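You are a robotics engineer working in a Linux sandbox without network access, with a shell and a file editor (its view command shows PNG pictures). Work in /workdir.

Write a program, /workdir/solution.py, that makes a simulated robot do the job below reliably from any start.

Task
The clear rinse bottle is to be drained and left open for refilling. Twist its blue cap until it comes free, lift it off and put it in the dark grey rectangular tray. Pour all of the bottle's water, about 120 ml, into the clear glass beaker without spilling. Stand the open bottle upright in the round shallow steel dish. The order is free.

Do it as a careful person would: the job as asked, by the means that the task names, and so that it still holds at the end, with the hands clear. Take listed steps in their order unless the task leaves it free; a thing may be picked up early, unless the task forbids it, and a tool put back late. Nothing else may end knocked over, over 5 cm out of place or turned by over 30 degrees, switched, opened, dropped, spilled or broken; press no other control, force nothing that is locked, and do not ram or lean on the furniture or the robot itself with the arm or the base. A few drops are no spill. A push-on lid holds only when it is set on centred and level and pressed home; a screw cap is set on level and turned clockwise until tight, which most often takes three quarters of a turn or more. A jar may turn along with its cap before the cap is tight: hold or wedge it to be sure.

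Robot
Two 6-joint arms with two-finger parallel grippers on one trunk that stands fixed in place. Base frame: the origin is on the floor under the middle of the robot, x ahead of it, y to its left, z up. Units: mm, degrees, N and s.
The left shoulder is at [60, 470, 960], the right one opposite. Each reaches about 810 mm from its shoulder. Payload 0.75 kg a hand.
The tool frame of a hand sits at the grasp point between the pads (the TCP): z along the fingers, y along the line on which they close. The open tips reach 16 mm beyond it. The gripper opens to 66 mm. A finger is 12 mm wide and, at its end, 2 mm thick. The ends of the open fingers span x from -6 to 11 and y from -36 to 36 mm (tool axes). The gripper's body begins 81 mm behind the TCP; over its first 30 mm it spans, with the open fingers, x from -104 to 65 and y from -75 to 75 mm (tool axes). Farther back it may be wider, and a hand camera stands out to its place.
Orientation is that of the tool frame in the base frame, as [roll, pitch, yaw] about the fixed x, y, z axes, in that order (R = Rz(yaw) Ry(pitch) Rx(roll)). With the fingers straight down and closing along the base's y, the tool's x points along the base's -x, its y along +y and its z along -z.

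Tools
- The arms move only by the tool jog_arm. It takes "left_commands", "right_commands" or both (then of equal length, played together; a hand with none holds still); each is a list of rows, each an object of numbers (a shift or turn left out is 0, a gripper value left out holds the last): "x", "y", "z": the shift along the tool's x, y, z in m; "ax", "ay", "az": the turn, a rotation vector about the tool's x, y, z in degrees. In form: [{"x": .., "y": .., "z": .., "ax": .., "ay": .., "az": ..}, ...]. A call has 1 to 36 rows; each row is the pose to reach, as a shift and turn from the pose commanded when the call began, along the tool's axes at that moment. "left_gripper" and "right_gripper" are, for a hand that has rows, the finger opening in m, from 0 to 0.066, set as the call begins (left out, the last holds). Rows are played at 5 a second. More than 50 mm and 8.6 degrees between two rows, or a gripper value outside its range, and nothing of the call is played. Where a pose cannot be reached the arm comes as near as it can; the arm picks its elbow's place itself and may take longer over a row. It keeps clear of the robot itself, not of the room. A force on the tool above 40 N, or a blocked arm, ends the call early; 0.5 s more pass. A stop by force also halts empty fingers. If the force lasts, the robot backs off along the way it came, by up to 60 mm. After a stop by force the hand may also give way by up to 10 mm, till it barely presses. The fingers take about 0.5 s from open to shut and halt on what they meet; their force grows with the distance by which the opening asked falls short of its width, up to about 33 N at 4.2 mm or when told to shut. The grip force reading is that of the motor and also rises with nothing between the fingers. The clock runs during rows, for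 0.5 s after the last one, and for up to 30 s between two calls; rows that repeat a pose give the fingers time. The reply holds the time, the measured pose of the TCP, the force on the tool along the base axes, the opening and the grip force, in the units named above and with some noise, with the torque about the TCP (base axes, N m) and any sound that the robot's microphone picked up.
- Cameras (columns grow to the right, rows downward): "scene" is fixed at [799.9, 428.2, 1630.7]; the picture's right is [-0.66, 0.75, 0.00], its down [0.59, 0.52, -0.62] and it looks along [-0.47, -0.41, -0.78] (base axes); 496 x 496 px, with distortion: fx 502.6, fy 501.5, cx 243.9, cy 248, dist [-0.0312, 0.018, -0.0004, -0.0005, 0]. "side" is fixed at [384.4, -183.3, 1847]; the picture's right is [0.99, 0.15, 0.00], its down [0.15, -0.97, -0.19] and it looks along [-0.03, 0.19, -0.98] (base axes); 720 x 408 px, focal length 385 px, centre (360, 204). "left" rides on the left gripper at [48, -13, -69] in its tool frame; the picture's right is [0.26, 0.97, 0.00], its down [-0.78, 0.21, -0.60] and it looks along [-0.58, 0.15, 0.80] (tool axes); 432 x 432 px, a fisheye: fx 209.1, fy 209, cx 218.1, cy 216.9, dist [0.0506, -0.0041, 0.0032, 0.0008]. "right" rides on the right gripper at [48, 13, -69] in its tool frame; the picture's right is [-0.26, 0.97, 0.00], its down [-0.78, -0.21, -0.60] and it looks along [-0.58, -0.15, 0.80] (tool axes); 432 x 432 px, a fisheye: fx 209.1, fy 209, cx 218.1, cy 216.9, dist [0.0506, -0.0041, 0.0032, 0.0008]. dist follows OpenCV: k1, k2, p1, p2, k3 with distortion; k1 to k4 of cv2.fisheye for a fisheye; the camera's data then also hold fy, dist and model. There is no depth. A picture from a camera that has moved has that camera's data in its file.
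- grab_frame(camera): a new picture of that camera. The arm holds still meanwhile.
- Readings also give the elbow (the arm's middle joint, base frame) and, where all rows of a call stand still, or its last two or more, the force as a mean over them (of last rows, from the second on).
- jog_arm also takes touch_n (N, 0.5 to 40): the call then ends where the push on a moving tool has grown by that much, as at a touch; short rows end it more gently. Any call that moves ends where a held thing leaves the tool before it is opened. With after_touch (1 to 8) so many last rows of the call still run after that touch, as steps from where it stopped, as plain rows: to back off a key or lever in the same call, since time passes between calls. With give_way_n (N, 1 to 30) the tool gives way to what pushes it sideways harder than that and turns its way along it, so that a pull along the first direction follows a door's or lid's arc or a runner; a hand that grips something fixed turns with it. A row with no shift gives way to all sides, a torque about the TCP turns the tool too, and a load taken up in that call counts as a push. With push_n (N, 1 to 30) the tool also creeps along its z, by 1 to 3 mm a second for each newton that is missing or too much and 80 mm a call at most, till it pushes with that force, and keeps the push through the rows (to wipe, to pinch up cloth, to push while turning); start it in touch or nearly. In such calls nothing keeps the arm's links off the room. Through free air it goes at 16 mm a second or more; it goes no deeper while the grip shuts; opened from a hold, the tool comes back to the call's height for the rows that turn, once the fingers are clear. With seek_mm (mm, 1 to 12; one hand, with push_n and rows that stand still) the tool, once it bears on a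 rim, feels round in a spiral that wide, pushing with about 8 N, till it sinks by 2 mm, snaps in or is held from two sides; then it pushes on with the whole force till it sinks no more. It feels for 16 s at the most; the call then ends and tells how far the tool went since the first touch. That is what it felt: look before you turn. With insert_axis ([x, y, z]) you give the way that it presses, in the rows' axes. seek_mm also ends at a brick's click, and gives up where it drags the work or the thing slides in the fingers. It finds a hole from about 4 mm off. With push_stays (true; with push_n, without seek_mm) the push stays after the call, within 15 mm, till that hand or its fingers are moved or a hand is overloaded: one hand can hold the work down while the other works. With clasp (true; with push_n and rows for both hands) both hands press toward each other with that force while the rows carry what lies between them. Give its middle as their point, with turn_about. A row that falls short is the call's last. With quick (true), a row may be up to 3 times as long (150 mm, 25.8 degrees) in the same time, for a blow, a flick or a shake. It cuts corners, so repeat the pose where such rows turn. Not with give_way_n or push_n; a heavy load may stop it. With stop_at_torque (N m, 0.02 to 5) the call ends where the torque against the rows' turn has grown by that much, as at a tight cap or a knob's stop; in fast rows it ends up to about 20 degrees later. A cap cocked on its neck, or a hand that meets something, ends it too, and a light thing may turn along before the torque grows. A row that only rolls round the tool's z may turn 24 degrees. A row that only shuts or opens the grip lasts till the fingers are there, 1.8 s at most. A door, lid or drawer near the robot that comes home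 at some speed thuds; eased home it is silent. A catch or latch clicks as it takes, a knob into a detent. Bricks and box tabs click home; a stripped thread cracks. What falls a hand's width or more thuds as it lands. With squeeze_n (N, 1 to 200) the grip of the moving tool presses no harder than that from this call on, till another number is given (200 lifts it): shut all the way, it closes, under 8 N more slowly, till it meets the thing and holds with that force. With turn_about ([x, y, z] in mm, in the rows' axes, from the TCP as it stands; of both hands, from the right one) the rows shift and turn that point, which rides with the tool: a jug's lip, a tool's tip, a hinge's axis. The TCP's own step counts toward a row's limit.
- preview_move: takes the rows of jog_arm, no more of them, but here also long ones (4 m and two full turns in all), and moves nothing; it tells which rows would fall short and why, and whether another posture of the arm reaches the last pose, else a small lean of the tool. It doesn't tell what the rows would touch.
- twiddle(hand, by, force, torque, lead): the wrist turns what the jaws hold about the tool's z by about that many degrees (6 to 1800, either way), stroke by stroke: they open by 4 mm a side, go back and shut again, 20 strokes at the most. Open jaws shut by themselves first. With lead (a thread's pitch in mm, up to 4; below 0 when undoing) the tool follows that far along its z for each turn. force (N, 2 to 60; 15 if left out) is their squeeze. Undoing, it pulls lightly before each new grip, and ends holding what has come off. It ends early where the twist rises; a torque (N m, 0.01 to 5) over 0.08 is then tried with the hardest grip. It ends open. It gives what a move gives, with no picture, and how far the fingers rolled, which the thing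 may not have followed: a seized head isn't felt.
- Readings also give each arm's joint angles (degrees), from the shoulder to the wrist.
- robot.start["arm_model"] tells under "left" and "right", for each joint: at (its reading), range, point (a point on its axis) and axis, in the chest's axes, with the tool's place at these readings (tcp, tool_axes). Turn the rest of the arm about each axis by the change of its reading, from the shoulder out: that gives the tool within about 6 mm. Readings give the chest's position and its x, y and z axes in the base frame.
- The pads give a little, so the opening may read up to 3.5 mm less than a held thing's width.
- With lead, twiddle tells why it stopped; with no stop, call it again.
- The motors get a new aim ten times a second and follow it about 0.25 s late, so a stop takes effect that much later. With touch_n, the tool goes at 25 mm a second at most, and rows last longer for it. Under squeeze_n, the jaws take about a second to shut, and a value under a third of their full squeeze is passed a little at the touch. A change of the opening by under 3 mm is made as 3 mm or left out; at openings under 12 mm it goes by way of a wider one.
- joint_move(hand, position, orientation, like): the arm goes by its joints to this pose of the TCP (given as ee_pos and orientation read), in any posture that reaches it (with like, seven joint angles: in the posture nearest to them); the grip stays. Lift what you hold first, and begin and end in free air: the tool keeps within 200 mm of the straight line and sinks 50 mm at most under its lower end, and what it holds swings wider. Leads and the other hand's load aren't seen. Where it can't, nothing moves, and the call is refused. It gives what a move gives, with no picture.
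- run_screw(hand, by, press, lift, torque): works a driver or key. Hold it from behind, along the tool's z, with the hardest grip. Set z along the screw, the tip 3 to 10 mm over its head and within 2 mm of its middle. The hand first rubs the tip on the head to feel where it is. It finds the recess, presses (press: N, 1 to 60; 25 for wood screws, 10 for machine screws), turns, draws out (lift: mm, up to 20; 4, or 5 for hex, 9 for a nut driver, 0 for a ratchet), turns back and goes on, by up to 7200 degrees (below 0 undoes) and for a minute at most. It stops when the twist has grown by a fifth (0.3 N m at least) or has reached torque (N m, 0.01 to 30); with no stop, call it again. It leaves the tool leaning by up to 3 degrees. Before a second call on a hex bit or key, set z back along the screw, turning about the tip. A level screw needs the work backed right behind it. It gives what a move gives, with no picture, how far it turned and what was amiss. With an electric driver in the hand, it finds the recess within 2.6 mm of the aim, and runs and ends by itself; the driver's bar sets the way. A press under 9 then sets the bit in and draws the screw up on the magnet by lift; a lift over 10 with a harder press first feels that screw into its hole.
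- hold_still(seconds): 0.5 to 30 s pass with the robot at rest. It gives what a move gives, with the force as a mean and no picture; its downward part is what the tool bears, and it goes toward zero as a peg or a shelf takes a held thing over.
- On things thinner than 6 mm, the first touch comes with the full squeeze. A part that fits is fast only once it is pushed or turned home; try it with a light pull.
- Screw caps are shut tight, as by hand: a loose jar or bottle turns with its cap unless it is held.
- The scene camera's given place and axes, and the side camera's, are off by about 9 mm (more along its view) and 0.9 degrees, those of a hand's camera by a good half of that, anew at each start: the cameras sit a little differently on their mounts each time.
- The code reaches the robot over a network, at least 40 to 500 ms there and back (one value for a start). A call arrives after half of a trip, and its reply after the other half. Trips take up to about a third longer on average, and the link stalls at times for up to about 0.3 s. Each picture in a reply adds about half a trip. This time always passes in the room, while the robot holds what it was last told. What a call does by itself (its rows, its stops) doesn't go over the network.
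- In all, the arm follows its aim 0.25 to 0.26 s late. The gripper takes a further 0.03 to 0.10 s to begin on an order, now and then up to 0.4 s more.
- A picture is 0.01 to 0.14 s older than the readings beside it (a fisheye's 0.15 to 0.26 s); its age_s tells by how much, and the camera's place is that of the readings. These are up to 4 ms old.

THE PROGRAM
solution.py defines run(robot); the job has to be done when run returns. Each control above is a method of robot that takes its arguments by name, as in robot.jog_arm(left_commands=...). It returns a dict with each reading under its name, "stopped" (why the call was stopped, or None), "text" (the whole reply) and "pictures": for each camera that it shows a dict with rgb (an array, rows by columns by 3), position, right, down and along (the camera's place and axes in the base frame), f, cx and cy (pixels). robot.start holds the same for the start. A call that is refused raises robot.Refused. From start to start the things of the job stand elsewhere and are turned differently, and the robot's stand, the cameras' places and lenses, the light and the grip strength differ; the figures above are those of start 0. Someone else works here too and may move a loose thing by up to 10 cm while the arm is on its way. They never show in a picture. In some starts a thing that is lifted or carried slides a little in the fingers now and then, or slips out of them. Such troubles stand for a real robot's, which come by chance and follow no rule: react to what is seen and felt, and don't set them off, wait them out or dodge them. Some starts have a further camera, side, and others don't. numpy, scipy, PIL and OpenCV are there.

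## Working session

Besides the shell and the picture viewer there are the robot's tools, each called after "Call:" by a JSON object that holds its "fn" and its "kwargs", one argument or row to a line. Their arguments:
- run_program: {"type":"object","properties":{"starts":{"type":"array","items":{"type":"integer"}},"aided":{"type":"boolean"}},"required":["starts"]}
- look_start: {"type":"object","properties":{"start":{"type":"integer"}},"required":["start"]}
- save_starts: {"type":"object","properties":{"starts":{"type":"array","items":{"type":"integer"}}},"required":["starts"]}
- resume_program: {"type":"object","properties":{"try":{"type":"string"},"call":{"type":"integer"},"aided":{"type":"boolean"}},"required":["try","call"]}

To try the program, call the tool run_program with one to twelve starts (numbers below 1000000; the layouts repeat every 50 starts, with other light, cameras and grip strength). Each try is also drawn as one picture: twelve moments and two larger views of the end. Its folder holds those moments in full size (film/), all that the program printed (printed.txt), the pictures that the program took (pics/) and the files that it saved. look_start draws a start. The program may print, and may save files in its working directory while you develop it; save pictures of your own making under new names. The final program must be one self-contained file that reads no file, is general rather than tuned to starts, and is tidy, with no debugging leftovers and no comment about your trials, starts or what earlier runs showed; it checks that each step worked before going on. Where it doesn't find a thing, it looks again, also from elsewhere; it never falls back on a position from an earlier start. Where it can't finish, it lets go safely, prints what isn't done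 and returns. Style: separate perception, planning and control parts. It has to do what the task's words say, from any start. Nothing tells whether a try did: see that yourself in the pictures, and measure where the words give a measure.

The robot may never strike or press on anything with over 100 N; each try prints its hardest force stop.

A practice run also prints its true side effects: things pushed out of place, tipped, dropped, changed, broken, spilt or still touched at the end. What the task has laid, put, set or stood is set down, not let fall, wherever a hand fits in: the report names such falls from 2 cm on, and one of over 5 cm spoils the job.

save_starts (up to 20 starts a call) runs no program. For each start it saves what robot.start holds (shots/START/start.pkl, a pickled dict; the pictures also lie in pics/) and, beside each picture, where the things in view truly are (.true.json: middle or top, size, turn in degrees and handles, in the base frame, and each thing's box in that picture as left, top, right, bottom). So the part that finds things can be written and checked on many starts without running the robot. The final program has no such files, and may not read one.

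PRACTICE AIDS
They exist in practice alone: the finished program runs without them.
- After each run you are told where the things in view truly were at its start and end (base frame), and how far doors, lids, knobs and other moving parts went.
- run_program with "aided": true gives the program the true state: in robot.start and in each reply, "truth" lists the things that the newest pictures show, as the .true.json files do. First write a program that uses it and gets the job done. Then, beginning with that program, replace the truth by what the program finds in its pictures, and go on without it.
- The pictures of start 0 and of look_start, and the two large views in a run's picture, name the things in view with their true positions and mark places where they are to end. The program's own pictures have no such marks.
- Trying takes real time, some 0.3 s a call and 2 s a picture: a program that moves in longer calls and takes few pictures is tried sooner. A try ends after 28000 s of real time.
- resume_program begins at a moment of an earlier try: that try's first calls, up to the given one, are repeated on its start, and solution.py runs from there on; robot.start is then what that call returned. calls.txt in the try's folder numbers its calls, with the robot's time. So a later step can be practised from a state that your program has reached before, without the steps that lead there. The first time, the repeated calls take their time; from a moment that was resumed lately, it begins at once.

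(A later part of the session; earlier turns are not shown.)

```bash
cd /workdir && wc -l src/*.py dev/*.py && ls runs | tail -20 && cat mk.sh && cat dev/x20.py
```

```text
    21 src/00_head.py
   122 src/10_geom.py
   136 src/20_view.py
   273 src/30_shapes.py
   182 src/35_map.py
   180 src/40_plan.py
   263 src/50_arm.py
    58 src/55_scout.py
   457 src/60_job.py
   124 dev/base.py
    42 dev/cam.py
    26 dev/e1.py
    32 dev/e2.py
    32 dev/e3.py
    37 dev/e4.py
    28 dev/edge.py
    97 dev/harness.py
    89 dev/kin.py
    73 dev/vis0.py
    57 dev/x1.py
    19 dev/x2.py
    35 dev/x20.py
    25 dev/x3.py
  2408 total
024_start14
024_start18
024_start19
024_start20
024_start21
024_start22
024_start24
024_start25
024_start26
024_start27
024_start28
024_start29
025_start21
026_start21
027_start21
028_start21
029_start1
029_start2
029_start3
029_start4
#!/bin/bash
# mk.sh dev/xN.py  -> experiment;  mk.sh -> dev build;  mk.sh final -> clean build
if [ "$1" = final ]; then cat src/*.py > solution.py
elif [ -n "$1" ]; then cat src/[0-5]*.py "$1" dev/harness.py > solution.py
else cat src/*.py dev/harness.py > solution.py; fi
python3 -m py_compile solution.py && wc -l solution.py

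def run(robot):
    job = Job(robot); job.survey(); m = job.map
    rng = np.random.default_rng(int(abs(robot.start["left_ee_pos"][0]) * 10))
    for k in range(3):
        cap = job.scout.find(job.left, CAP, 220)
        obstacles = job.obstacles(BEAKER, DISH, TRAY)
        for _ in range(300):
            h = rng.uniform(-180, 180); end = cap + level(h) * 165
            if 300 < end[0] < 500 and all(gap(cap + level(h) * s, rim) - r > 36 for rim, r in obstacles for s in (60, 100, 140, 165)): break
        else: log("PRINT no room"); return
        arm = job.left if cap[1] + end[1] > 0 else job.right
        job.left.park()
        R = overhead_axes(arm, cap, at_height(end, 815), along=h)
        for move, up in ((arm.swing, 120), (arm.settle, 60)):
            move(m[CAP] - R[:, 2] * up, R); m.follow(arm.look(), CAP)
        cap = m[CAP]; arm.glide(cap - R @ DEEP_CAP_GRIP, R, step=8); arm.grip(0, 10)
        path = []
        for a in np.arange(85, 4, -5.0):
            ahead, up, _ = turn(UP, a) @ [129.5, 35, 0]
            path.append(arm.posture(at_height(cap + level(h) * (35 + ahead), 778 + up) - R @ DEEP_CAP_GRIP, R, arm.joints))
        try: arm.follow(path, 10, learn=False)
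        except Trouble as t: log("PRINT laying", t)
        arm.grip(66); arm.rise(1000); arm.park()
        log("PRINT laid", round(h), arm.name, TRUTH["cap"]["centre"], TRUTH["cap"]["tilt"])
        for _ in range(3):
            try:
                shape = job.scout.find_any(job.left, (CAP, LYING_BOTTLE), 220, (BEAKER,), veer=20)
                log("PRINT found", shape.name, round(m.headings[shape]), round(bearing(np.subtract(TRUTH["cap"]["centre"], TRUTH["lab bottle"]["centre"]))))
                if shape is CAP and k != 2: break
                job.shift_bottle(shape)
                log("PRINT stood", TRUTH["lab bottle"]["centre"], TRUTH["lab bottle"]["tilt"], m[CAP])
                if shape is CAP: break
            except Trouble as t:
                log("PRINT trouble", t); job.attempt(job.recover)
```

```bash
cd /workdir && cat src/00_head.py src/10_geom.py src/20_view.py
```

```text
"""Open the rinse bottle, put its cap in the tray, drain it into the beaker, stand it in the dish."""
import cv2
import numpy as np
from scipy.optimize import least_squares
from scipy.spatial.transform import Rotation

UP = np.array([0.0, 0.0, 1.0])
TABLE_Z = 780.0
SHOULDER, ELBOW, WRIST, HAND_ROLL = np.eye(7)[[1, 3, 5, 6]]


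class Trouble(Exception):
    """A step could not be done."""


class ForceStop(Trouble):
    """The robot ended a move at its force limit."""


class Blocked(Trouble):
    """A held thing met something before it was down."""


# --------------------------------------------------------------------------- geometry

def unit(v):
    v = np.asarray(v, float)
    return v / np.linalg.norm(v)


def wrap(degrees):
    return (degrees + 180.0) % 360.0 - 180.0


def from_rotvec(degrees):
    return cv2.Rodrigues(np.radians(np.asarray(degrees, float)))[0]


def to_rotvec(R):
    return Rotation.from_matrix(R).as_rotvec(degrees=True)


def turn(axis, degrees):
    return from_rotvec(unit(axis) * degrees)


def angle_between(a, b):
    return np.degrees(np.arccos(np.clip(unit(a) @ unit(b), -1.0, 1.0)))


def swing_onto(a, b):
    """The smallest turn that takes direction a to direction b."""
    axis = np.cross(a, b)
    return turn(axis, angle_between(a, b)) if np.linalg.norm(axis) > 1e-9 else np.eye(3)


def bearing(v):
    return np.degrees(np.arctan2(v[1], v[0]))


def level(heading):
    return np.array([np.cos(np.radians(heading)), np.sin(np.radians(heading)), 0.0])


def at_height(p, z):
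    return np.array([p[0], p[1], z], float)


def gap(a, b):
    """Distance as seen from above."""
    return float(np.hypot(a[0] - b[0], a[1] - b[1]))


def tool_axes(heading, dip, roll=0.0):
    """Fingers along `heading` and `dip` below level; at roll 0 they close level, camera underneath."""
    flat = np.array([[0.0, 0.0, 1.0], [0.0, 1.0, 0.0], [-1.0, 0.0, 0.0]])
    return turn(UP, heading) @ turn([0, 1, 0], dip) @ flat @ turn(UP, roll)


def frame(first, second):
    """Axes of which the first lies along `first` and the second as near to `second` as it can."""
    third = unit(np.cross(first, second))
    return np.c_[unit(first), np.cross(third, unit(first)), third]


class ArmModel:
    """Kinematics of one arm in the base frame; joint angles as the robot reads them."""

    def __init__(self, model, chest):
        self.range = np.array(model["range"], float)
        points = np.array(model["point"] + [model["tcp"]], float) + chest
        axes = np.array(model["axis"], float)
        for i, angle in enumerate(model["at"]):
            if np.linalg.norm(axes[i]) > 0.5:
                back = turn(axes[i], -angle)
                points[i + 1:] = (points[i + 1:] - points[i]) @ back.T + points[i]
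                axes[i + 1:] = axes[i + 1:] @ back.T
        self.shoulder = points[1]
        self.upper = points[3] - points[1]
        self.fore = np.linalg.norm(points[5] - points[3])
        self.hand = np.linalg.norm(points[7] - points[5])
        self.sign = np.sign(axes[:, 2])
        self.crank = angle_between(self.upper, UP)

    def chain(self, q):
        """Joint axes, points on them, TCP and tool axes."""
        y, z = np.array([0.0, 1.0, 0.0]), UP
        R, p = np.eye(3), self.shoulder
        axes, points = np.zeros((7, 3)), np.zeros((7, 3))
        for j, axis, link in ((0, z * self.sign[0], 0 * z), (1, y, self.upper), (3, y, z * self.fore),
                              (4, z * self.sign[4], 0 * z), (5, y, z * self.hand), (6, z * self.sign[6], 0 * z)):
            axes[j], points[j] = R @ axis, p
            R = R @ from_rotvec(axis * q[j])
            p = p + R @ link
        return axes, points, p, R

    def forward(self, q):
        return self.chain(q)[2:]

    def torques(self, q):
        """Gravity torque on each joint (N m): of the arm's own links, and of one kilogram in the hand."""
        axes, points, p, R = self.chain(q)

        def weight(place, last):
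            return (np.cross(place - points, -UP * 0.00981) * axes).sum(1) * (np.arange(7) <= last)

        own = weight(points[[1, 3]].mean(0), 1) + weight(points[[3, 5]].mean(0), 3) + 0.9 * weight(p - 125 * R[:, 2], 6)
        return own, weight(p + R @ [30, 0, -20], 6)

    def inverse(self, p, R):
        """The postures (elbow up, either wrist) that give the pose, joint limits aside."""
        w = p - R[:, 2] * self.hand - self.shoulder
        a, b, dist = np.linalg.norm(self.upper), self.fore, np.linalg.norm(w)
        if not abs(a - b) < dist < a + b:
            return []
        bend = np.degrees(np.arccos((dist ** 2 - a ** 2 - b ** 2) / (2 * a * b)))
        lift = np.degrees(np.arccos((dist ** 2 + a ** 2 - b ** 2) / (2 * a * dist)))
        q1, q3 = angle_between(w, UP) - lift - self.crank, bend + self.crank
        W = (turn(UP, bearing(w)) @ turn([0, 1, 0], q1 + q3)).T @ R
        q4, q5, q6 = bearing(W[:, 2]), angle_between(W[:, 2], UP), bearing([-W[2, 0], W[2, 1]])
        s = self.sign
        return [np.array([s[0] * bearing(w), q1, 0, q3, s[4] * wrap(q4 + half), flip * q5, s[6] * wrap(q6 + half)])
                for flip, half in ((1, 0), (-1, 180))]


# --------------------------------------------------------------------------- perception: pictures

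FINGER_EDGES = np.array([[[8.1, 1.8, 18.2], [17.6, 22.5, -29.0]],
                         [[6.7, 0.3, 16.7], [1.8, 0.2, 16.6]],
                         [[-2.3, 0.6, 13.1], [-24.3, 6.6, -47.6]]])
FINGER_OUTLINE = np.array([[-45, 8, -85], [-24.3, 5, -47.6], [-3, -1, 18], [9.5, 0, 20], [19, 22, -27], [22, 40, -40],
                           [20, 90, -70], [-45, 90, -85]], float)


def sample(image, px):
    px = np.asarray(px, np.float32)
    flat = px.reshape(-1, px.shape[-2], 2)
    out = cv2.remap(image, flat[..., 0], flat[..., 1], cv2.INTER_LINEAR, borderMode=cv2.BORDER_CONSTANT)
    return out.reshape(px.shape[:-1] + image.shape[2:])


def normals_of(px):
    """Unit normals of a sampled curve, to the left of its way as seen in the picture."""
    t = np.gradient(px, axis=-2)
    t /= np.maximum(np.linalg.norm(t, axis=-1, keepdims=True), 1e-9)
    return np.stack([t[..., 1], -t[..., 0]], -1)


def response(before, middle, after, kind):
    """How much three values across an edge look like a rise, a fall, any step or a dark line."""
    if kind == "line":
        return 0.75 * np.minimum(before, after) + 0.25 * np.maximum(before, after) - middle
    return {"rise": after - before, "fall": before - after, "step": np.abs(after - before)}[kind]


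def snap(image, px, normal, reach, kind):
    """Shift along each normal to the strongest edge of that kind, and the edge's strength."""
    s = np.arange(-reach - 2.0, reach + 2.01, 0.5)
    v = sample(image, px[:, None] + normal[:, None] * s[:, None])
    wide = 4 if kind == "line" else 2
    s, n = s[4:-4], len(s)
    e = response(v[:, 4 - wide:n - 4 - wide], v[:, 4:-4], v[:, 4 + wide:n - 4 + wide], kind)
    k = np.argmax(e * (1 - 0.3 * (s / reach) ** 2), axis=1).clip(1, len(s) - 2)
    a, b, c = (e[np.arange(len(px)), k + i] for i in (-1, 0, 1))
    return s[k] + 0.5 * np.clip(0.5 * (a - c) / np.minimum(a - 2 * b + c, -1e-6), -1, 1), b


class View:
    """A picture with its camera's lens and pose."""

    def __init__(self, picture):
        self.rgb = picture["rgb"]
        self.origin = np.array(picture["position"], float)
        u, _, vt = np.linalg.svd(np.array([picture["right"], picture["down"], picture["along"]], float).T)
        self.axes = u @ vt
        self.focal = np.array([picture["f"], picture.get("fy", picture["f"])], float)
        self.centre = np.array([picture["cx"], picture["cy"]], float) - 0.5
        self.dist = np.array(picture.get("dist", np.zeros(5)), float)
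        self.fisheye = picture.get("model") == "fisheye"
        colour = cv2.GaussianBlur(self.rgb.astype(np.float32), (0, 0), 0.6)
        self.grey = np.log(colour.mean(2) + 15)
        lit = colour[::3, ::3].reshape(-1, 3)
        lit = lit[(lit.min(1) > 40) & (lit.max(1) < 245)]
        cast = np.median(lit / lit.mean(1, keepdims=True), axis=0) if len(lit) else np.ones(3)  # the room is mostly grey
        colour = np.minimum(colour / cast, 255 / cast.max()).astype(np.float32)
        self.blue = (colour[..., 2] - colour[..., :2].mean(2)) / 100
        self.navy = self.blue - colour.mean(2) / 900  # also high where something blue lies in shadow
        self.valid = np.zeros(self.grey.shape, np.float32)
        self.valid[3:-3, 3:-3] = 1
        if self.fisheye:
            rows, cols = np.indices(self.grey.shape)
            self.valid[np.hypot(cols - self.centre[0], rows - self.centre[1]) > 1.15 * self.focal[0]] = 0

    def pixels(self, c):
        """Pixels of points given in the camera's own axes."""
        k = self.dist
        if self.fisheye:
            r = np.maximum(np.hypot(c[..., 0], c[..., 1]), 1e-9)
            t = np.minimum(np.arctan2(r, c[..., 2]), 1.7)
            t2 = t * t
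            xy = c[..., :2] * (t * (1 + t2 * (k[0] + t2 * (k[1] + t2 * (k[2] + t2 * k[3])))) / r)[..., None]
        else:
            xy = c[..., :2] / np.maximum(c[..., 2:], 1.0)
            x, y = xy[..., 0], xy[..., 1]
            r2 = np.minimum(x * x + y * y, 2.0)
            g = 1 + r2 * (k[0] + r2 * (k[1] + r2 * k[4]))
            xy = np.stack([x * g + 2 * k[2] * x * y + k[3] * (r2 + 2 * x * x),
                           y * g + k[2] * (r2 + 2 * y * y) + 2 * k[3] * x * y], -1)
        return xy * self.focal + self.centre

    def project(self, points):
        return self.pixels((np.asarray(points, float) - self.origin) @ self.axes)

    def sees(self, points):
        return sample(self.valid, self.project(np.atleast_2d(points))) > 0.99

    def plan(self, channel, xs, ys, z):
        """A channel of the picture laid out on a level plane, rows along x."""
        grid = np.stack(np.broadcast_arrays(xs[:, None], ys[None, :], float(z)), -1)
        px = self.project(grid)
        return sample(channel, px), sample(self.valid, px) > 0.99

    def hide(self, outline):
        """Leave out what lies behind a closed outline."""
        ring = np.concatenate([np.linspace(a, b, 8) for a, b in zip(outline, np.roll(outline, -1, 0))])
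        px = np.round(self.project(ring)).astype(np.int32)
        cv2.fillPoly(self.valid, [px], 0)
        cv2.polylines(self.valid, [px], True, 0, 5)

    def hide_fingers(self, p, R, width):
        for side in (-1, 1):
            self.hide(p + ((FINGER_OUTLINE + [0, width / 2, 0]) * [1, side, 1]) @ R.T)


def fit_mount(view, p, R, width):
    """Pose of a hand camera in its tool frame, from the edges of the fingers in its picture."""
    origin, axes = R.T @ (view.origin - p), R.T @ view.axes
    points, normals = [], []
    for side in (-1, 1):
        for (a, b), count, sign in zip(FINGER_EDGES, (16, 4, 16), (1, -1, -1)):
            edge = (np.linspace(a, b, count + 2)[1:-1] + [0, width / 2, 0]) * [1, side, 1]
            points.append(edge)
            normals.append(normals_of(view.pixels((edge - origin) @ axes)) * sign * side)
    points, normals = np.concatenate(points), np.concatenate(normals)
    span = np.arange(-16, 16.1, 1.0)
    shifts = np.stack(np.meshgrid(span, span[4:-4], span), -1).reshape(-1, 1, 3)
    px = view.pixels((points - origin - shifts) @ axes)
    score = np.clip(sample(view.grey, px + 2 * normals) - sample(view.grey, px - 2 * normals), -0.5, 0.8).mean(1)

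    def drawn(v):
        return view.pixels((points - origin - v[:3]) @ from_rotvec(v[3:]) @ axes)

    v = np.r_[shifts[score.argmax(), 0], 0, 0, 0]
    for reach in (4, 2.5):
        shift, strength = snap(view.grey, drawn(v), normals, reach, "rise")
        found, weight = drawn(v) + normals * shift[:, None], np.clip((strength - 0.15) / 0.3, 0, 1) / 0.3
        v = least_squares(lambda v: np.r_[((drawn(v) - found) * normals).sum(1) * weight, v / [6, 6, 6, .3, .3, .3]],
                          v, loss="soft_l1").x
    return origin + v[:3], from_rotvec(v[3:]) @ axes, score.max()
```

```bash
cd /workdir && cat src/60_job.py
```

```text
# --------------------------------------------------------------------------- control: the job

class Job:
    """Does the next open step, checks it, and after any trouble takes stock and tries again."""
    FULL_KG, EMPTY_KG = 0.2, 0.08
    FIRM_STROKES = 6  # the cap is not tried with a pull before so many strokes
    TRIES = 7

    def __init__(self, robot):
        self.link = Link(robot)
        self.left, self.right = Arm(self.link, "left"), Arm(self.link, "right")
        self.scout = Scout(self.left, self.right)
        self.map = self.scout.map
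        self.surveyed = self.poured = self.stood = False
        self.cap = "on the bottle"  # then "in the hand", "loose" or "in the tray"
        self.bottle = CAP           # the look of the bottle's top while it stands
        self.hold = None            # how the left hand holds the bottle, if it does
        self.way_back = []          # postures that take the tipped bottle away from the beaker
        self.beaker_home = None     # where the beaker belongs, while it stands elsewhere
        self.dish_moved = False

    def next_step(self):
        if not self.surveyed:
            return self.survey
        if self.cap == "in the hand":
            return self.stow_cap
        if not self.stood:
            if self.dish_moved:
                return self.find_dish
            if self.hold is None:
                return self.take_bottle
            if self.cap == "on the bottle":
                return self.unscrew
            return self.stand_bottle if self.poured else self.pour
        if self.beaker_home is not None:
            return self.return_beaker
        return self.fetch_cap if self.cap == "loose" else None

    def run(self):
        tries = {}
        while step := self.next_step():
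            tries[step] = tries.get(step, 0) + 1
            if tries[step] > self.TRIES:
                return self.give_up()
            try:
                step()
            except Trouble as trouble:
                print(f"{step.__name__}: {trouble}")
                self.attempt(self.recover)
        print("Done: the cap is in the tray, the water in the beaker and the open bottle in the dish.")

    def attempt(self, action):
        for _ in range(3):
            try:
                return action()
            except Trouble as trouble:
                print(f"{action.__name__}: {trouble}")

    def recover(self):
        """Take stock of what the hands hold, and bring both out into free air."""
        left, right = self.left, self.right
        self.link.call("hold_still", seconds=1)
        if self.cap == "in the hand" and right.width < 20:
            self.cap, right.held_cap = "loose", None
        if self.hold and left.width < 50:
            self.hold, self.way_back = None, []
        self.tip_back()
        if self.cap != "in the hand":
            right.grip(30 if right.width < 20 else Arm.OPEN)
            right.load = 0.0
        right.rise(max(1040, right.pose[0][2] + 60) if right.pose[0][2] < 1080 else 0)
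        right.park()
        if self.cap != "in the hand":
            right.grip(Arm.OPEN)
        if self.hold:
            self.carry_aside()
        else:
            left.grip(Arm.OPEN)
            left.load = 0.0
            left.rise(1040)
            left.park()

    def give_up(self):
        """Set down what the hands hold, and tell what is not done."""
        if self.cap == "in the hand":
            self.attempt(self.put_cap_aside)
        if self.hold:
            self.attempt(self.put_bottle_aside)
        steps = {"put the cap in the tray": self.cap == "in the tray", "pour the water into the beaker": self.poured,
                 "stand the open bottle in the dish": self.stood, "put the beaker back": self.beaker_home is None}
        print("Not done:", "; ".join(step for step, done in steps.items() if not done))

    def survey(self):
        self.scout.survey()
        self.surveyed = True

    def obstacles(self, *shapes):
        return [(self.map[shape], shape.radius + 3) for shape in shapes if shape in self.map]

    # ---- the bottle

    def take_bottle(self):
        """Come down round the bottle with level fingers, looking at it all the way, and lift it."""
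        left, top = self.left, self.bottle
        if self.scout.find_any(left, (CAP, LYING_BOTTLE) if top is CAP else (top,), 220, (BEAKER,), veer=20) is not top:
            return self.shift_bottle(LYING_BOTTLE)
        place, obstacles = self.map[top], self.obstacles(BEAKER, DISH)
        heading = best_heading(left, place, obstacles)
        if top is CAP and room_for_grasp(left, place, heading, obstacles) < 2:
            return self.shift_bottle(CAP)
        left.swing(*side_pose(place, heading, 90, top.z + 135))
        for back, up in ((90, 80), (45, 50), (-10, 40)):
            left.settle(*side_pose(self.map[top], heading, back, top.z + up))
            view = left.look()
            there = self.map.observe(view, top) or top is not CAP or self.map.confirms(view, top)
            if not there or gap(self.map[top], place) > 25:
                raise Trouble("the bottle is not where it was")
        foot = at_height(self.map[top], TABLE_Z)
        p, R = grasp_pose(foot, heading)
        left.settle(at_height(p, top.z + 5), R, step=12)
        if top is CAP and not cap_shows(left.look(), self.map[top]):
            raise Trouble("the bottle is not where it was")
        left.glide(p, R, step=6)
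        if not 55 < left.grip(0) < 65.5:
            raise Trouble("the bottle is not between the fingers")
        p, R = left.pose
        self.hold = Hold((p, R), foot - R[:, 1] * ((foot - p) @ R[:, 1]) + UP * BOTTLE_HEIGHT, left.width)
        left.load = self.EMPTY_KG if self.poured else self.FULL_KG
        self.map.forget(top)
        left.glide(p + UP * (CARRY_Z - foot[2]), step=12)
        self.check_hold()

    def shift_bottle(self, shape):
        """Carry the closed bottle by its cap, just clear of the bench, to where the left hand has room to take it.

        It is held so lightly that it swivels between the pads, so a fallen bottle comes to hang upright.
        """
        first = at_height(self.map[shape], CAP.z)
        target = roomy_spot(self.left, first, self.obstacles(BEAKER, DISH, TRAY))
        arm = self.left if first[1] + target[1] > 0 else self.right
        R = overhead_axes(arm, target, first)
        self.left.park()
        self.pinch_cap(arm, shape, DEEP_CAP_GRIP, squeeze=SQUEEZE)
        self.map.forget(shape)
        arm.load = self.FULL_KG
        arm.glide(at_height(arm.pose[0], CAP.z + 20), step=8, learn=False)
        arm.look()
        arm.glide(target + UP * 20 - R @ DEEP_CAP_GRIP, R, step=8, spin=4)
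        arm.look()
        arm.lower(target - R @ DEEP_CAP_GRIP, R)
        arm.look()
        arm.grip(Arm.OPEN)
        arm.load = 0.0
        self.map.expect(CAP, target)
        arm.rise(1000)
        arm.park()

    def check_hold(self):
        if self.left.width < 50:
            raise Trouble("the bottle has slipped out of the hand")
        self.hold.feel(self.left.width)

    def refit_hold(self, sighting, below_mouth):
        """Take in the right camera's sighting of a point on the held bottle's axis."""
        left = self.left
        expected, axis = self.hold.placed(left.pose, below_mouth)
        miss = sighting.place - expected
        place = self.map.tie(sighting, left.eye, left.reading, expected, self.hold.blur())
        self.hold.refit(left.pose, place + below_mouth * axis)
        log("  refit", sighting.shape.name, "q%.2f" % sighting.quality, "miss", miss @ left.pose[1], "left over", (sighting.place - self.hold.placed(left.pose, below_mouth)[0]) @ left.pose[1], "mouth", self.hold.mouth, "slid %.1f" % self.hold.slid)

    def carry_aside(self):
        """Hold the bottle upright, out of the other hand's way."""
        left = self.left
        left.rise(left.pose[0][2] + CARRY_Z - self.hold.lowest(left.pose))
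        left.draw_in()
        p = left.pose[0]
        left.follow([left.posture(*self.hold.upright(at_height(p, WAIT_PLACE[2]), left.heading_to(p)))])
        left.glide(*self.hold.upright(WAIT_PLACE, left.heading_to(WAIT_PLACE)))

    def set_bottle_down(self, foot, heading):
        left = self.left
        left.glide(*self.hold.upright(at_height(foot, CARRY_Z), heading))
        left.lower(*self.hold.upright(foot, heading), start=40)
        left.grip(Arm.OPEN)
        self.hold, left.load = None, 0.0
        self.map.expect(self.bottle, at_height(foot, self.bottle.z))
        left.glide(left.pose[0] + UP * 80, step=8)
        left.rise(1040)

    def put_bottle_aside(self):
        """Stand the bottle on a free part of the bench."""
        obstacles = self.obstacles(BEAKER, DISH, TRAY, LOOSE_CAP)
        spot = free_spot(obstacles, range(0, 421, 30))
        self.set_bottle_down(spot, best_heading(self.left, spot, obstacles))

    def find_dish(self):
        """Look for the dish anew, with the hand camera clear, and see whether the bottle stands in it."""
        if self.hold:
            self.put_bottle_aside()
        dish = self.scout.find(self.left, DISH, 270)
        seen = self.scout.gaze(self.left, at_height(dish, DISH.z + 40), 270, (MOUTH_IN_DISH,), veer=20)
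        self.stood = bool(seen) and gap(self.map[MOUTH_IN_DISH], dish) < 35
        self.dish_moved = False

    def stand_bottle(self):
        left = self.left
        dish = self.map[DISH]
        heading = best_heading(left, dish, self.obstacles(BEAKER))
        left.glide(*self.hold.upright(at_height(dish, CARRY_Z), heading))
        self.check_hold()
        try:
            self.set_bottle_down(at_height(dish + 4 * level(heading), TABLE_Z + DISH_FLOOR), heading)
        except Blocked:
            self.dish_moved = True
            raise
        seen = self.scout.gaze(left, at_height(dish, DISH.z + 40), 270, (MOUTH_IN_DISH, DISH))
        if MOUTH_IN_DISH not in seen or gap(self.map[MOUTH_IN_DISH], self.map[DISH]) > 35:
            self.dish_moved = True
            raise Trouble("the bottle is not seen standing in the dish")
        self.stood = True

    # ---- the cap

    def unscrew(self):
        """Hold the bottle out to the right hand, which twists the cap stroke by stroke till it lifts freely."""
        left, right = self.left, self.right
        left.settle(*self.hold.upright(TWIST_PLACE, left.heading_to(TWIST_PLACE)), step=20, within=4)
        self.check_hold()

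        def over_cap(height):
            return twisting_pose(left, *self.hold.placed(left.pose, CAP_BELOW_MOUTH), height)

        p, R = over_cap(80)
        right.swing(p - 30 * level(right.heading_to(p)), R)
        for _ in range(2):
            seen = find_held_cap(right.look(), *self.hold.placed(left.pose, CAP_BELOW_MOUTH))
            if seen.quality < 0.7:
                raise Trouble("the cap is not seen on the held bottle")
            self.refit_hold(seen, CAP_BELOW_MOUTH)
            right.settle(*over_cap(45))
        right.settle(*over_cap(9), step=8)
        for stroke in range(16):
            p, R = over_cap(9 + min(5.0, 0.8 * stroke))
            right.glide(p, R @ turn(UP, 35), spin=7.5)
            if not 35 < right.grip(0) < 52:
                raise Trouble("the cap is not between the fingers")
            right.follow([right.joints - HAND_ROLL * 70 * right.model.sign[6]], 25, 7.5, learn=False)
            if stroke >= self.FIRM_STROKES and self.cap_lifts():
                self.cap, self.bottle, right.held_cap = "in the hand", MOUTH, np.array([2.0, 0.0, 11.0])
                right.glide(right.pose[0] + UP * 35, step=10)
                return right.glide(right.pose[0] - 80 * level(right.heading_to(right.pose[0]) + 20))
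            right.grip(58)
        raise Trouble("the cap does not come free")

    def cap_lifts(self):
        """Pull the cap up a little: it is free if it follows and the bottle does not."""
        left, right = self.left, self.right
        before = right.pose[0], left.pose[0]
        right.glide(before[0] + UP * 12, step=3, learn=False)
        parted = (right.pose[0] - before[0] - left.pose[0] + before[1])[2]
        log("cap_lifts", right.pose[0] - before[0], left.pose[0] - before[1], right.width)
        if parted > 5.5 and right.width > 35:
            return True
        right.glide(before[0], step=3, learn=False)
        return False

    def pinch_cap(self, arm, shape, grip, squeeze=200):
        """Come down on a cap, looking at it all the way, and shut the fingers on it."""
        R = overhead_axes(arm, self.map[shape], along=self.map.headings[shape] if isinstance(shape, LyingCap) else None)
        for move, up in ((arm.swing, 150), (arm.settle, 90), (arm.settle, 60)):
            move(self.map[shape] - R[:, 2] * up, R)
            if not self.map.follow(arm.look(), shape):
                raise Trouble("the cap is not where it was")
        arm.grip(58)
        arm.glide(self.map[shape] - R @ grip, R, step=6)
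        if not 20 < arm.grip(0, squeeze) < 52:
            raise Trouble("the cap is not between the fingers")

    def lower_cap(self, spot, R):
        self.right.lower(spot + UP * CAP.height / 2 - R @ self.right.held_cap, R)

    def release_cap(self):
        """Let go of the cap where it rests, and see that it stays behind."""
        right = self.right
        p, R = right.pose
        rest = p + R @ right.held_cap
        self.cap, right.held_cap = "loose", None
        for twist in (25, -25, 25):
            right.grip(Arm.OPEN)
            right.glide(p + UP * 16, step=5, learn=False)
            cap = track_cap(right.look(), rest)
            log("cap let go", cap.place - rest, cap.quality)
            if cap.place[2] - rest[2] < 8:
                break
            right.glide(p - UP * 3, R, step=5, learn=False)
            right.glide(p - UP * 3, R @ turn(UP, twist), learn=False)
        self.map.expect(LOOSE_CAP, rest)
        right.rise(960)

    def stow_cap(self):
        right = self.right
        if TRAY not in self.map:
            self.scout.find(right, TRAY, 300)
        if self.hold and gap(self.left.pose[0], self.map[TRAY]) < 190:
            self.carry_aside()
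        for z in (980, 885, 885):
            tray = self.map[TRAY]
            R = overhead_axes(right, at_height(tray, 890))
            right.glide(at_height(tray, z), R)
            if not self.map.observe(right.look(), TRAY):
                self.map.forget(TRAY)
                raise Trouble("the tray is not where it was")
            if z < 900 and gap(tray, self.map[TRAY]) < 15:
                break
        if right.width < 20:
            raise Trouble("the cap has slipped out of the hand")
        self.lower_cap(at_height(self.map[TRAY], TABLE_Z + TRAY_FLOOR), R)
        if not self.map.confirms(right.look(), TRAY):
            raise Trouble("the tray is not where it was")
        self.release_cap()
        seen = self.scout.gaze(right, self.map[TRAY], 260, (TRAY, LOOSE_CAP))
        if LOOSE_CAP not in seen or not lies_in_tray(self.map[LOOSE_CAP], self.map[TRAY], self.map.axes(TRAY)):
            raise Trouble("the cap is not seen in the tray")
        self.cap = "in the tray"
        right.park()

    def fetch_cap(self):
        """Pick up a cap that has been dropped. One that fell into the tray is lifted and set down properly, too."""
        right = self.right
        self.left.park()
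        self.pinch_cap(right, self.scout.find_any(right, (LOOSE_CAP, LYING_CAP), 220), CAP_GRIP)
        self.cap, right.held_cap = "in the hand", CAP_GRIP
        self.map.forget(LOOSE_CAP, LYING_CAP)
        right.rise(960)

    def put_cap_aside(self):
        """Lay the cap on a free part of the bench."""
        spot = free_spot(self.obstacles(BEAKER, DISH, TRAY, MOUTH), range(-420, 1, 30))
        R = tool_axes(self.right.heading_to(spot), 80)
        self.right.glide(at_height(spot, 980), R)
        self.lower_cap(spot, R)
        self.release_cap()

    # ---- the water

    def move_beaker(self, target):
        """Pinch the beaker's wall and carry it to a place, just clear of the bench."""
        right = self.right
        beaker = self.map[BEAKER]
        R = overhead_axes(right, beaker, target)
        pinch = R[:, 1] * BEAKER.radius * np.sign(R[1, 1]) * -1 - UP * 5
        right.glide(beaker + pinch + UP * 85, R)
        self.map.observe(right.look(), BEAKER)
        if gap(self.map[BEAKER], beaker) > 15:
            raise Trouble("the beaker is not where it was")
        beaker = self.map[BEAKER]
        right.settle(beaker + pinch + UP * 35, R)
        if not self.map.confirms(right.look(), BEAKER):
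            raise Trouble("the beaker is not where it was")
        right.grip(32)
        right.glide(beaker + pinch, R, step=6)
        if not 0.8 < right.grip(0) < 12:
            raise Trouble("the beaker's wall is not between the fingers")
        self.beaker_home = beaker if self.beaker_home is None else self.beaker_home
        right.load = self.FULL_KG
        right.glide(beaker + pinch + UP * 14, R, step=4)
        right.glide(target + pinch + UP * 14, R, step=8)
        right.lower(target + pinch, R)
        right.grip(32)
        right.load = 0.0
        right.rise(BEAKER.z + 85)
        right.grip(Arm.OPEN)
        right.draw_in()
        self.map.expect(BEAKER, target)
        if gap(self.scout.find(right, BEAKER, 220), target) > 20:
            raise Trouble("the beaker did not come along")

    def return_beaker(self):
        if gap(self.map[BEAKER], self.beaker_home) > BEAKER_LEEWAY:
            self.left.park()
            self.scout.find(self.right, BEAKER, 220)
            self.move_beaker(self.beaker_home)
        self.beaker_home = None
        self.right.park()

    def aim_pour(self):
        """Plan the pour from one picture of the beaker's rim and the bottle's mouth."""
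        self.check_hold()
        before, view = self.map[BEAKER], self.right.look()
        rim = self.map.observe(view, BEAKER).get(BEAKER)
        if rim is None:
            self.map.forget(BEAKER)
        if rim is None or gap(before, self.map[BEAKER]) > 15:
            raise Trouble("the beaker is not where it was")
        mouth = find_mouth(view, *self.hold.placed(self.left.pose))
        if mouth.quality > 0.7:
            self.refit_hold(mouth, 0.0)
        log("  rim", rim.place - self.map[BEAKER], "mouth q%.2f" % mouth.quality)
        ray = unit(rim.place - view.origin)
        return pouring_postures(self.left, self.hold, rim.place + 0.5 * ray * ((self.map[BEAKER] - rim.place) @ ray))

    def pour(self):
        """Tip the bottle slowly about its lip, low over the beaker, till no more water comes."""
        left, right = self.left, self.right
        if BEAKER not in self.map:
            self.scout.find(right, BEAKER, 220)
        beaker = self.map[BEAKER]
        if gap(beaker, left.model.shoulder) > POUR_REACH + 6 * (self.beaker_home is not None):
            self.carry_aside()
            if gap(self.scout.find(right, BEAKER, 220), beaker) < 15:
                self.move_beaker(pouring_place(left, self.map[BEAKER]))
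            return right.park()
        high, _ = pouring_postures(left, self.hold, beaker)
        self.way_back = [high]
        left.follow([high], 20, 4)
        if not self.scout.turn_to(right, beaker, 270, steepest=55):
            raise Trouble("the right camera cannot be brought to watch the beaker")
        for first, last in ((0, 3), (2, 4)):
            _, postures = self.aim_pour()
            self.way_back = [high] + postures[:last]
            left.follow(postures[first:last], 10, 3)
        _, postures = self.aim_pour()
        self.way_back = [high] + postures
        left.follow(postures[3:5], 6, 2)
        left.follow(postures[5:9], 6, 1.0)
        right.look()
        left.follow(postures[9:], 6, 1.2)
        for _ in range(4):
            self.link.call("hold_still", seconds=3)
            mouth, axis = self.hold.placed(left.pose)
            if not stream_shows(right.look(), mouth - LIP_RADIUS * unit(UP - axis * axis[2]), unit(np.cross(UP, axis))):
                break
        self.check_hold()
        if angle_between(axis, UP) < ROLLS[-1] - 10:
            raise Trouble("the bottle was not tipped far enough")
        self.poured, left.load = True, self.EMPTY_KG
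        self.tip_back()
        right.park()
        self.carry_aside()

    def tip_back(self):
        """Roll the bottle back from over the beaker and lift it clear."""
        left = self.left
        if len(self.way_back) > 1:
            high, *postures = self.way_back
            reached = int(np.argmin([np.abs(q - left.joints).sum() for q in postures]))
            left.follow(postures[reached::-1][:max(1, reached - 3)], 20, 5)
            left.follow([left.joints + SHOULDER * (high[1] - left.joints[1]) - ELBOW * 0.8], 15, learn=False)
            left.follow([np.r_[left.joints[:4], high[4:]]], 20, 5)
        self.way_back = []


def run(robot):
    Job(robot).run()
```

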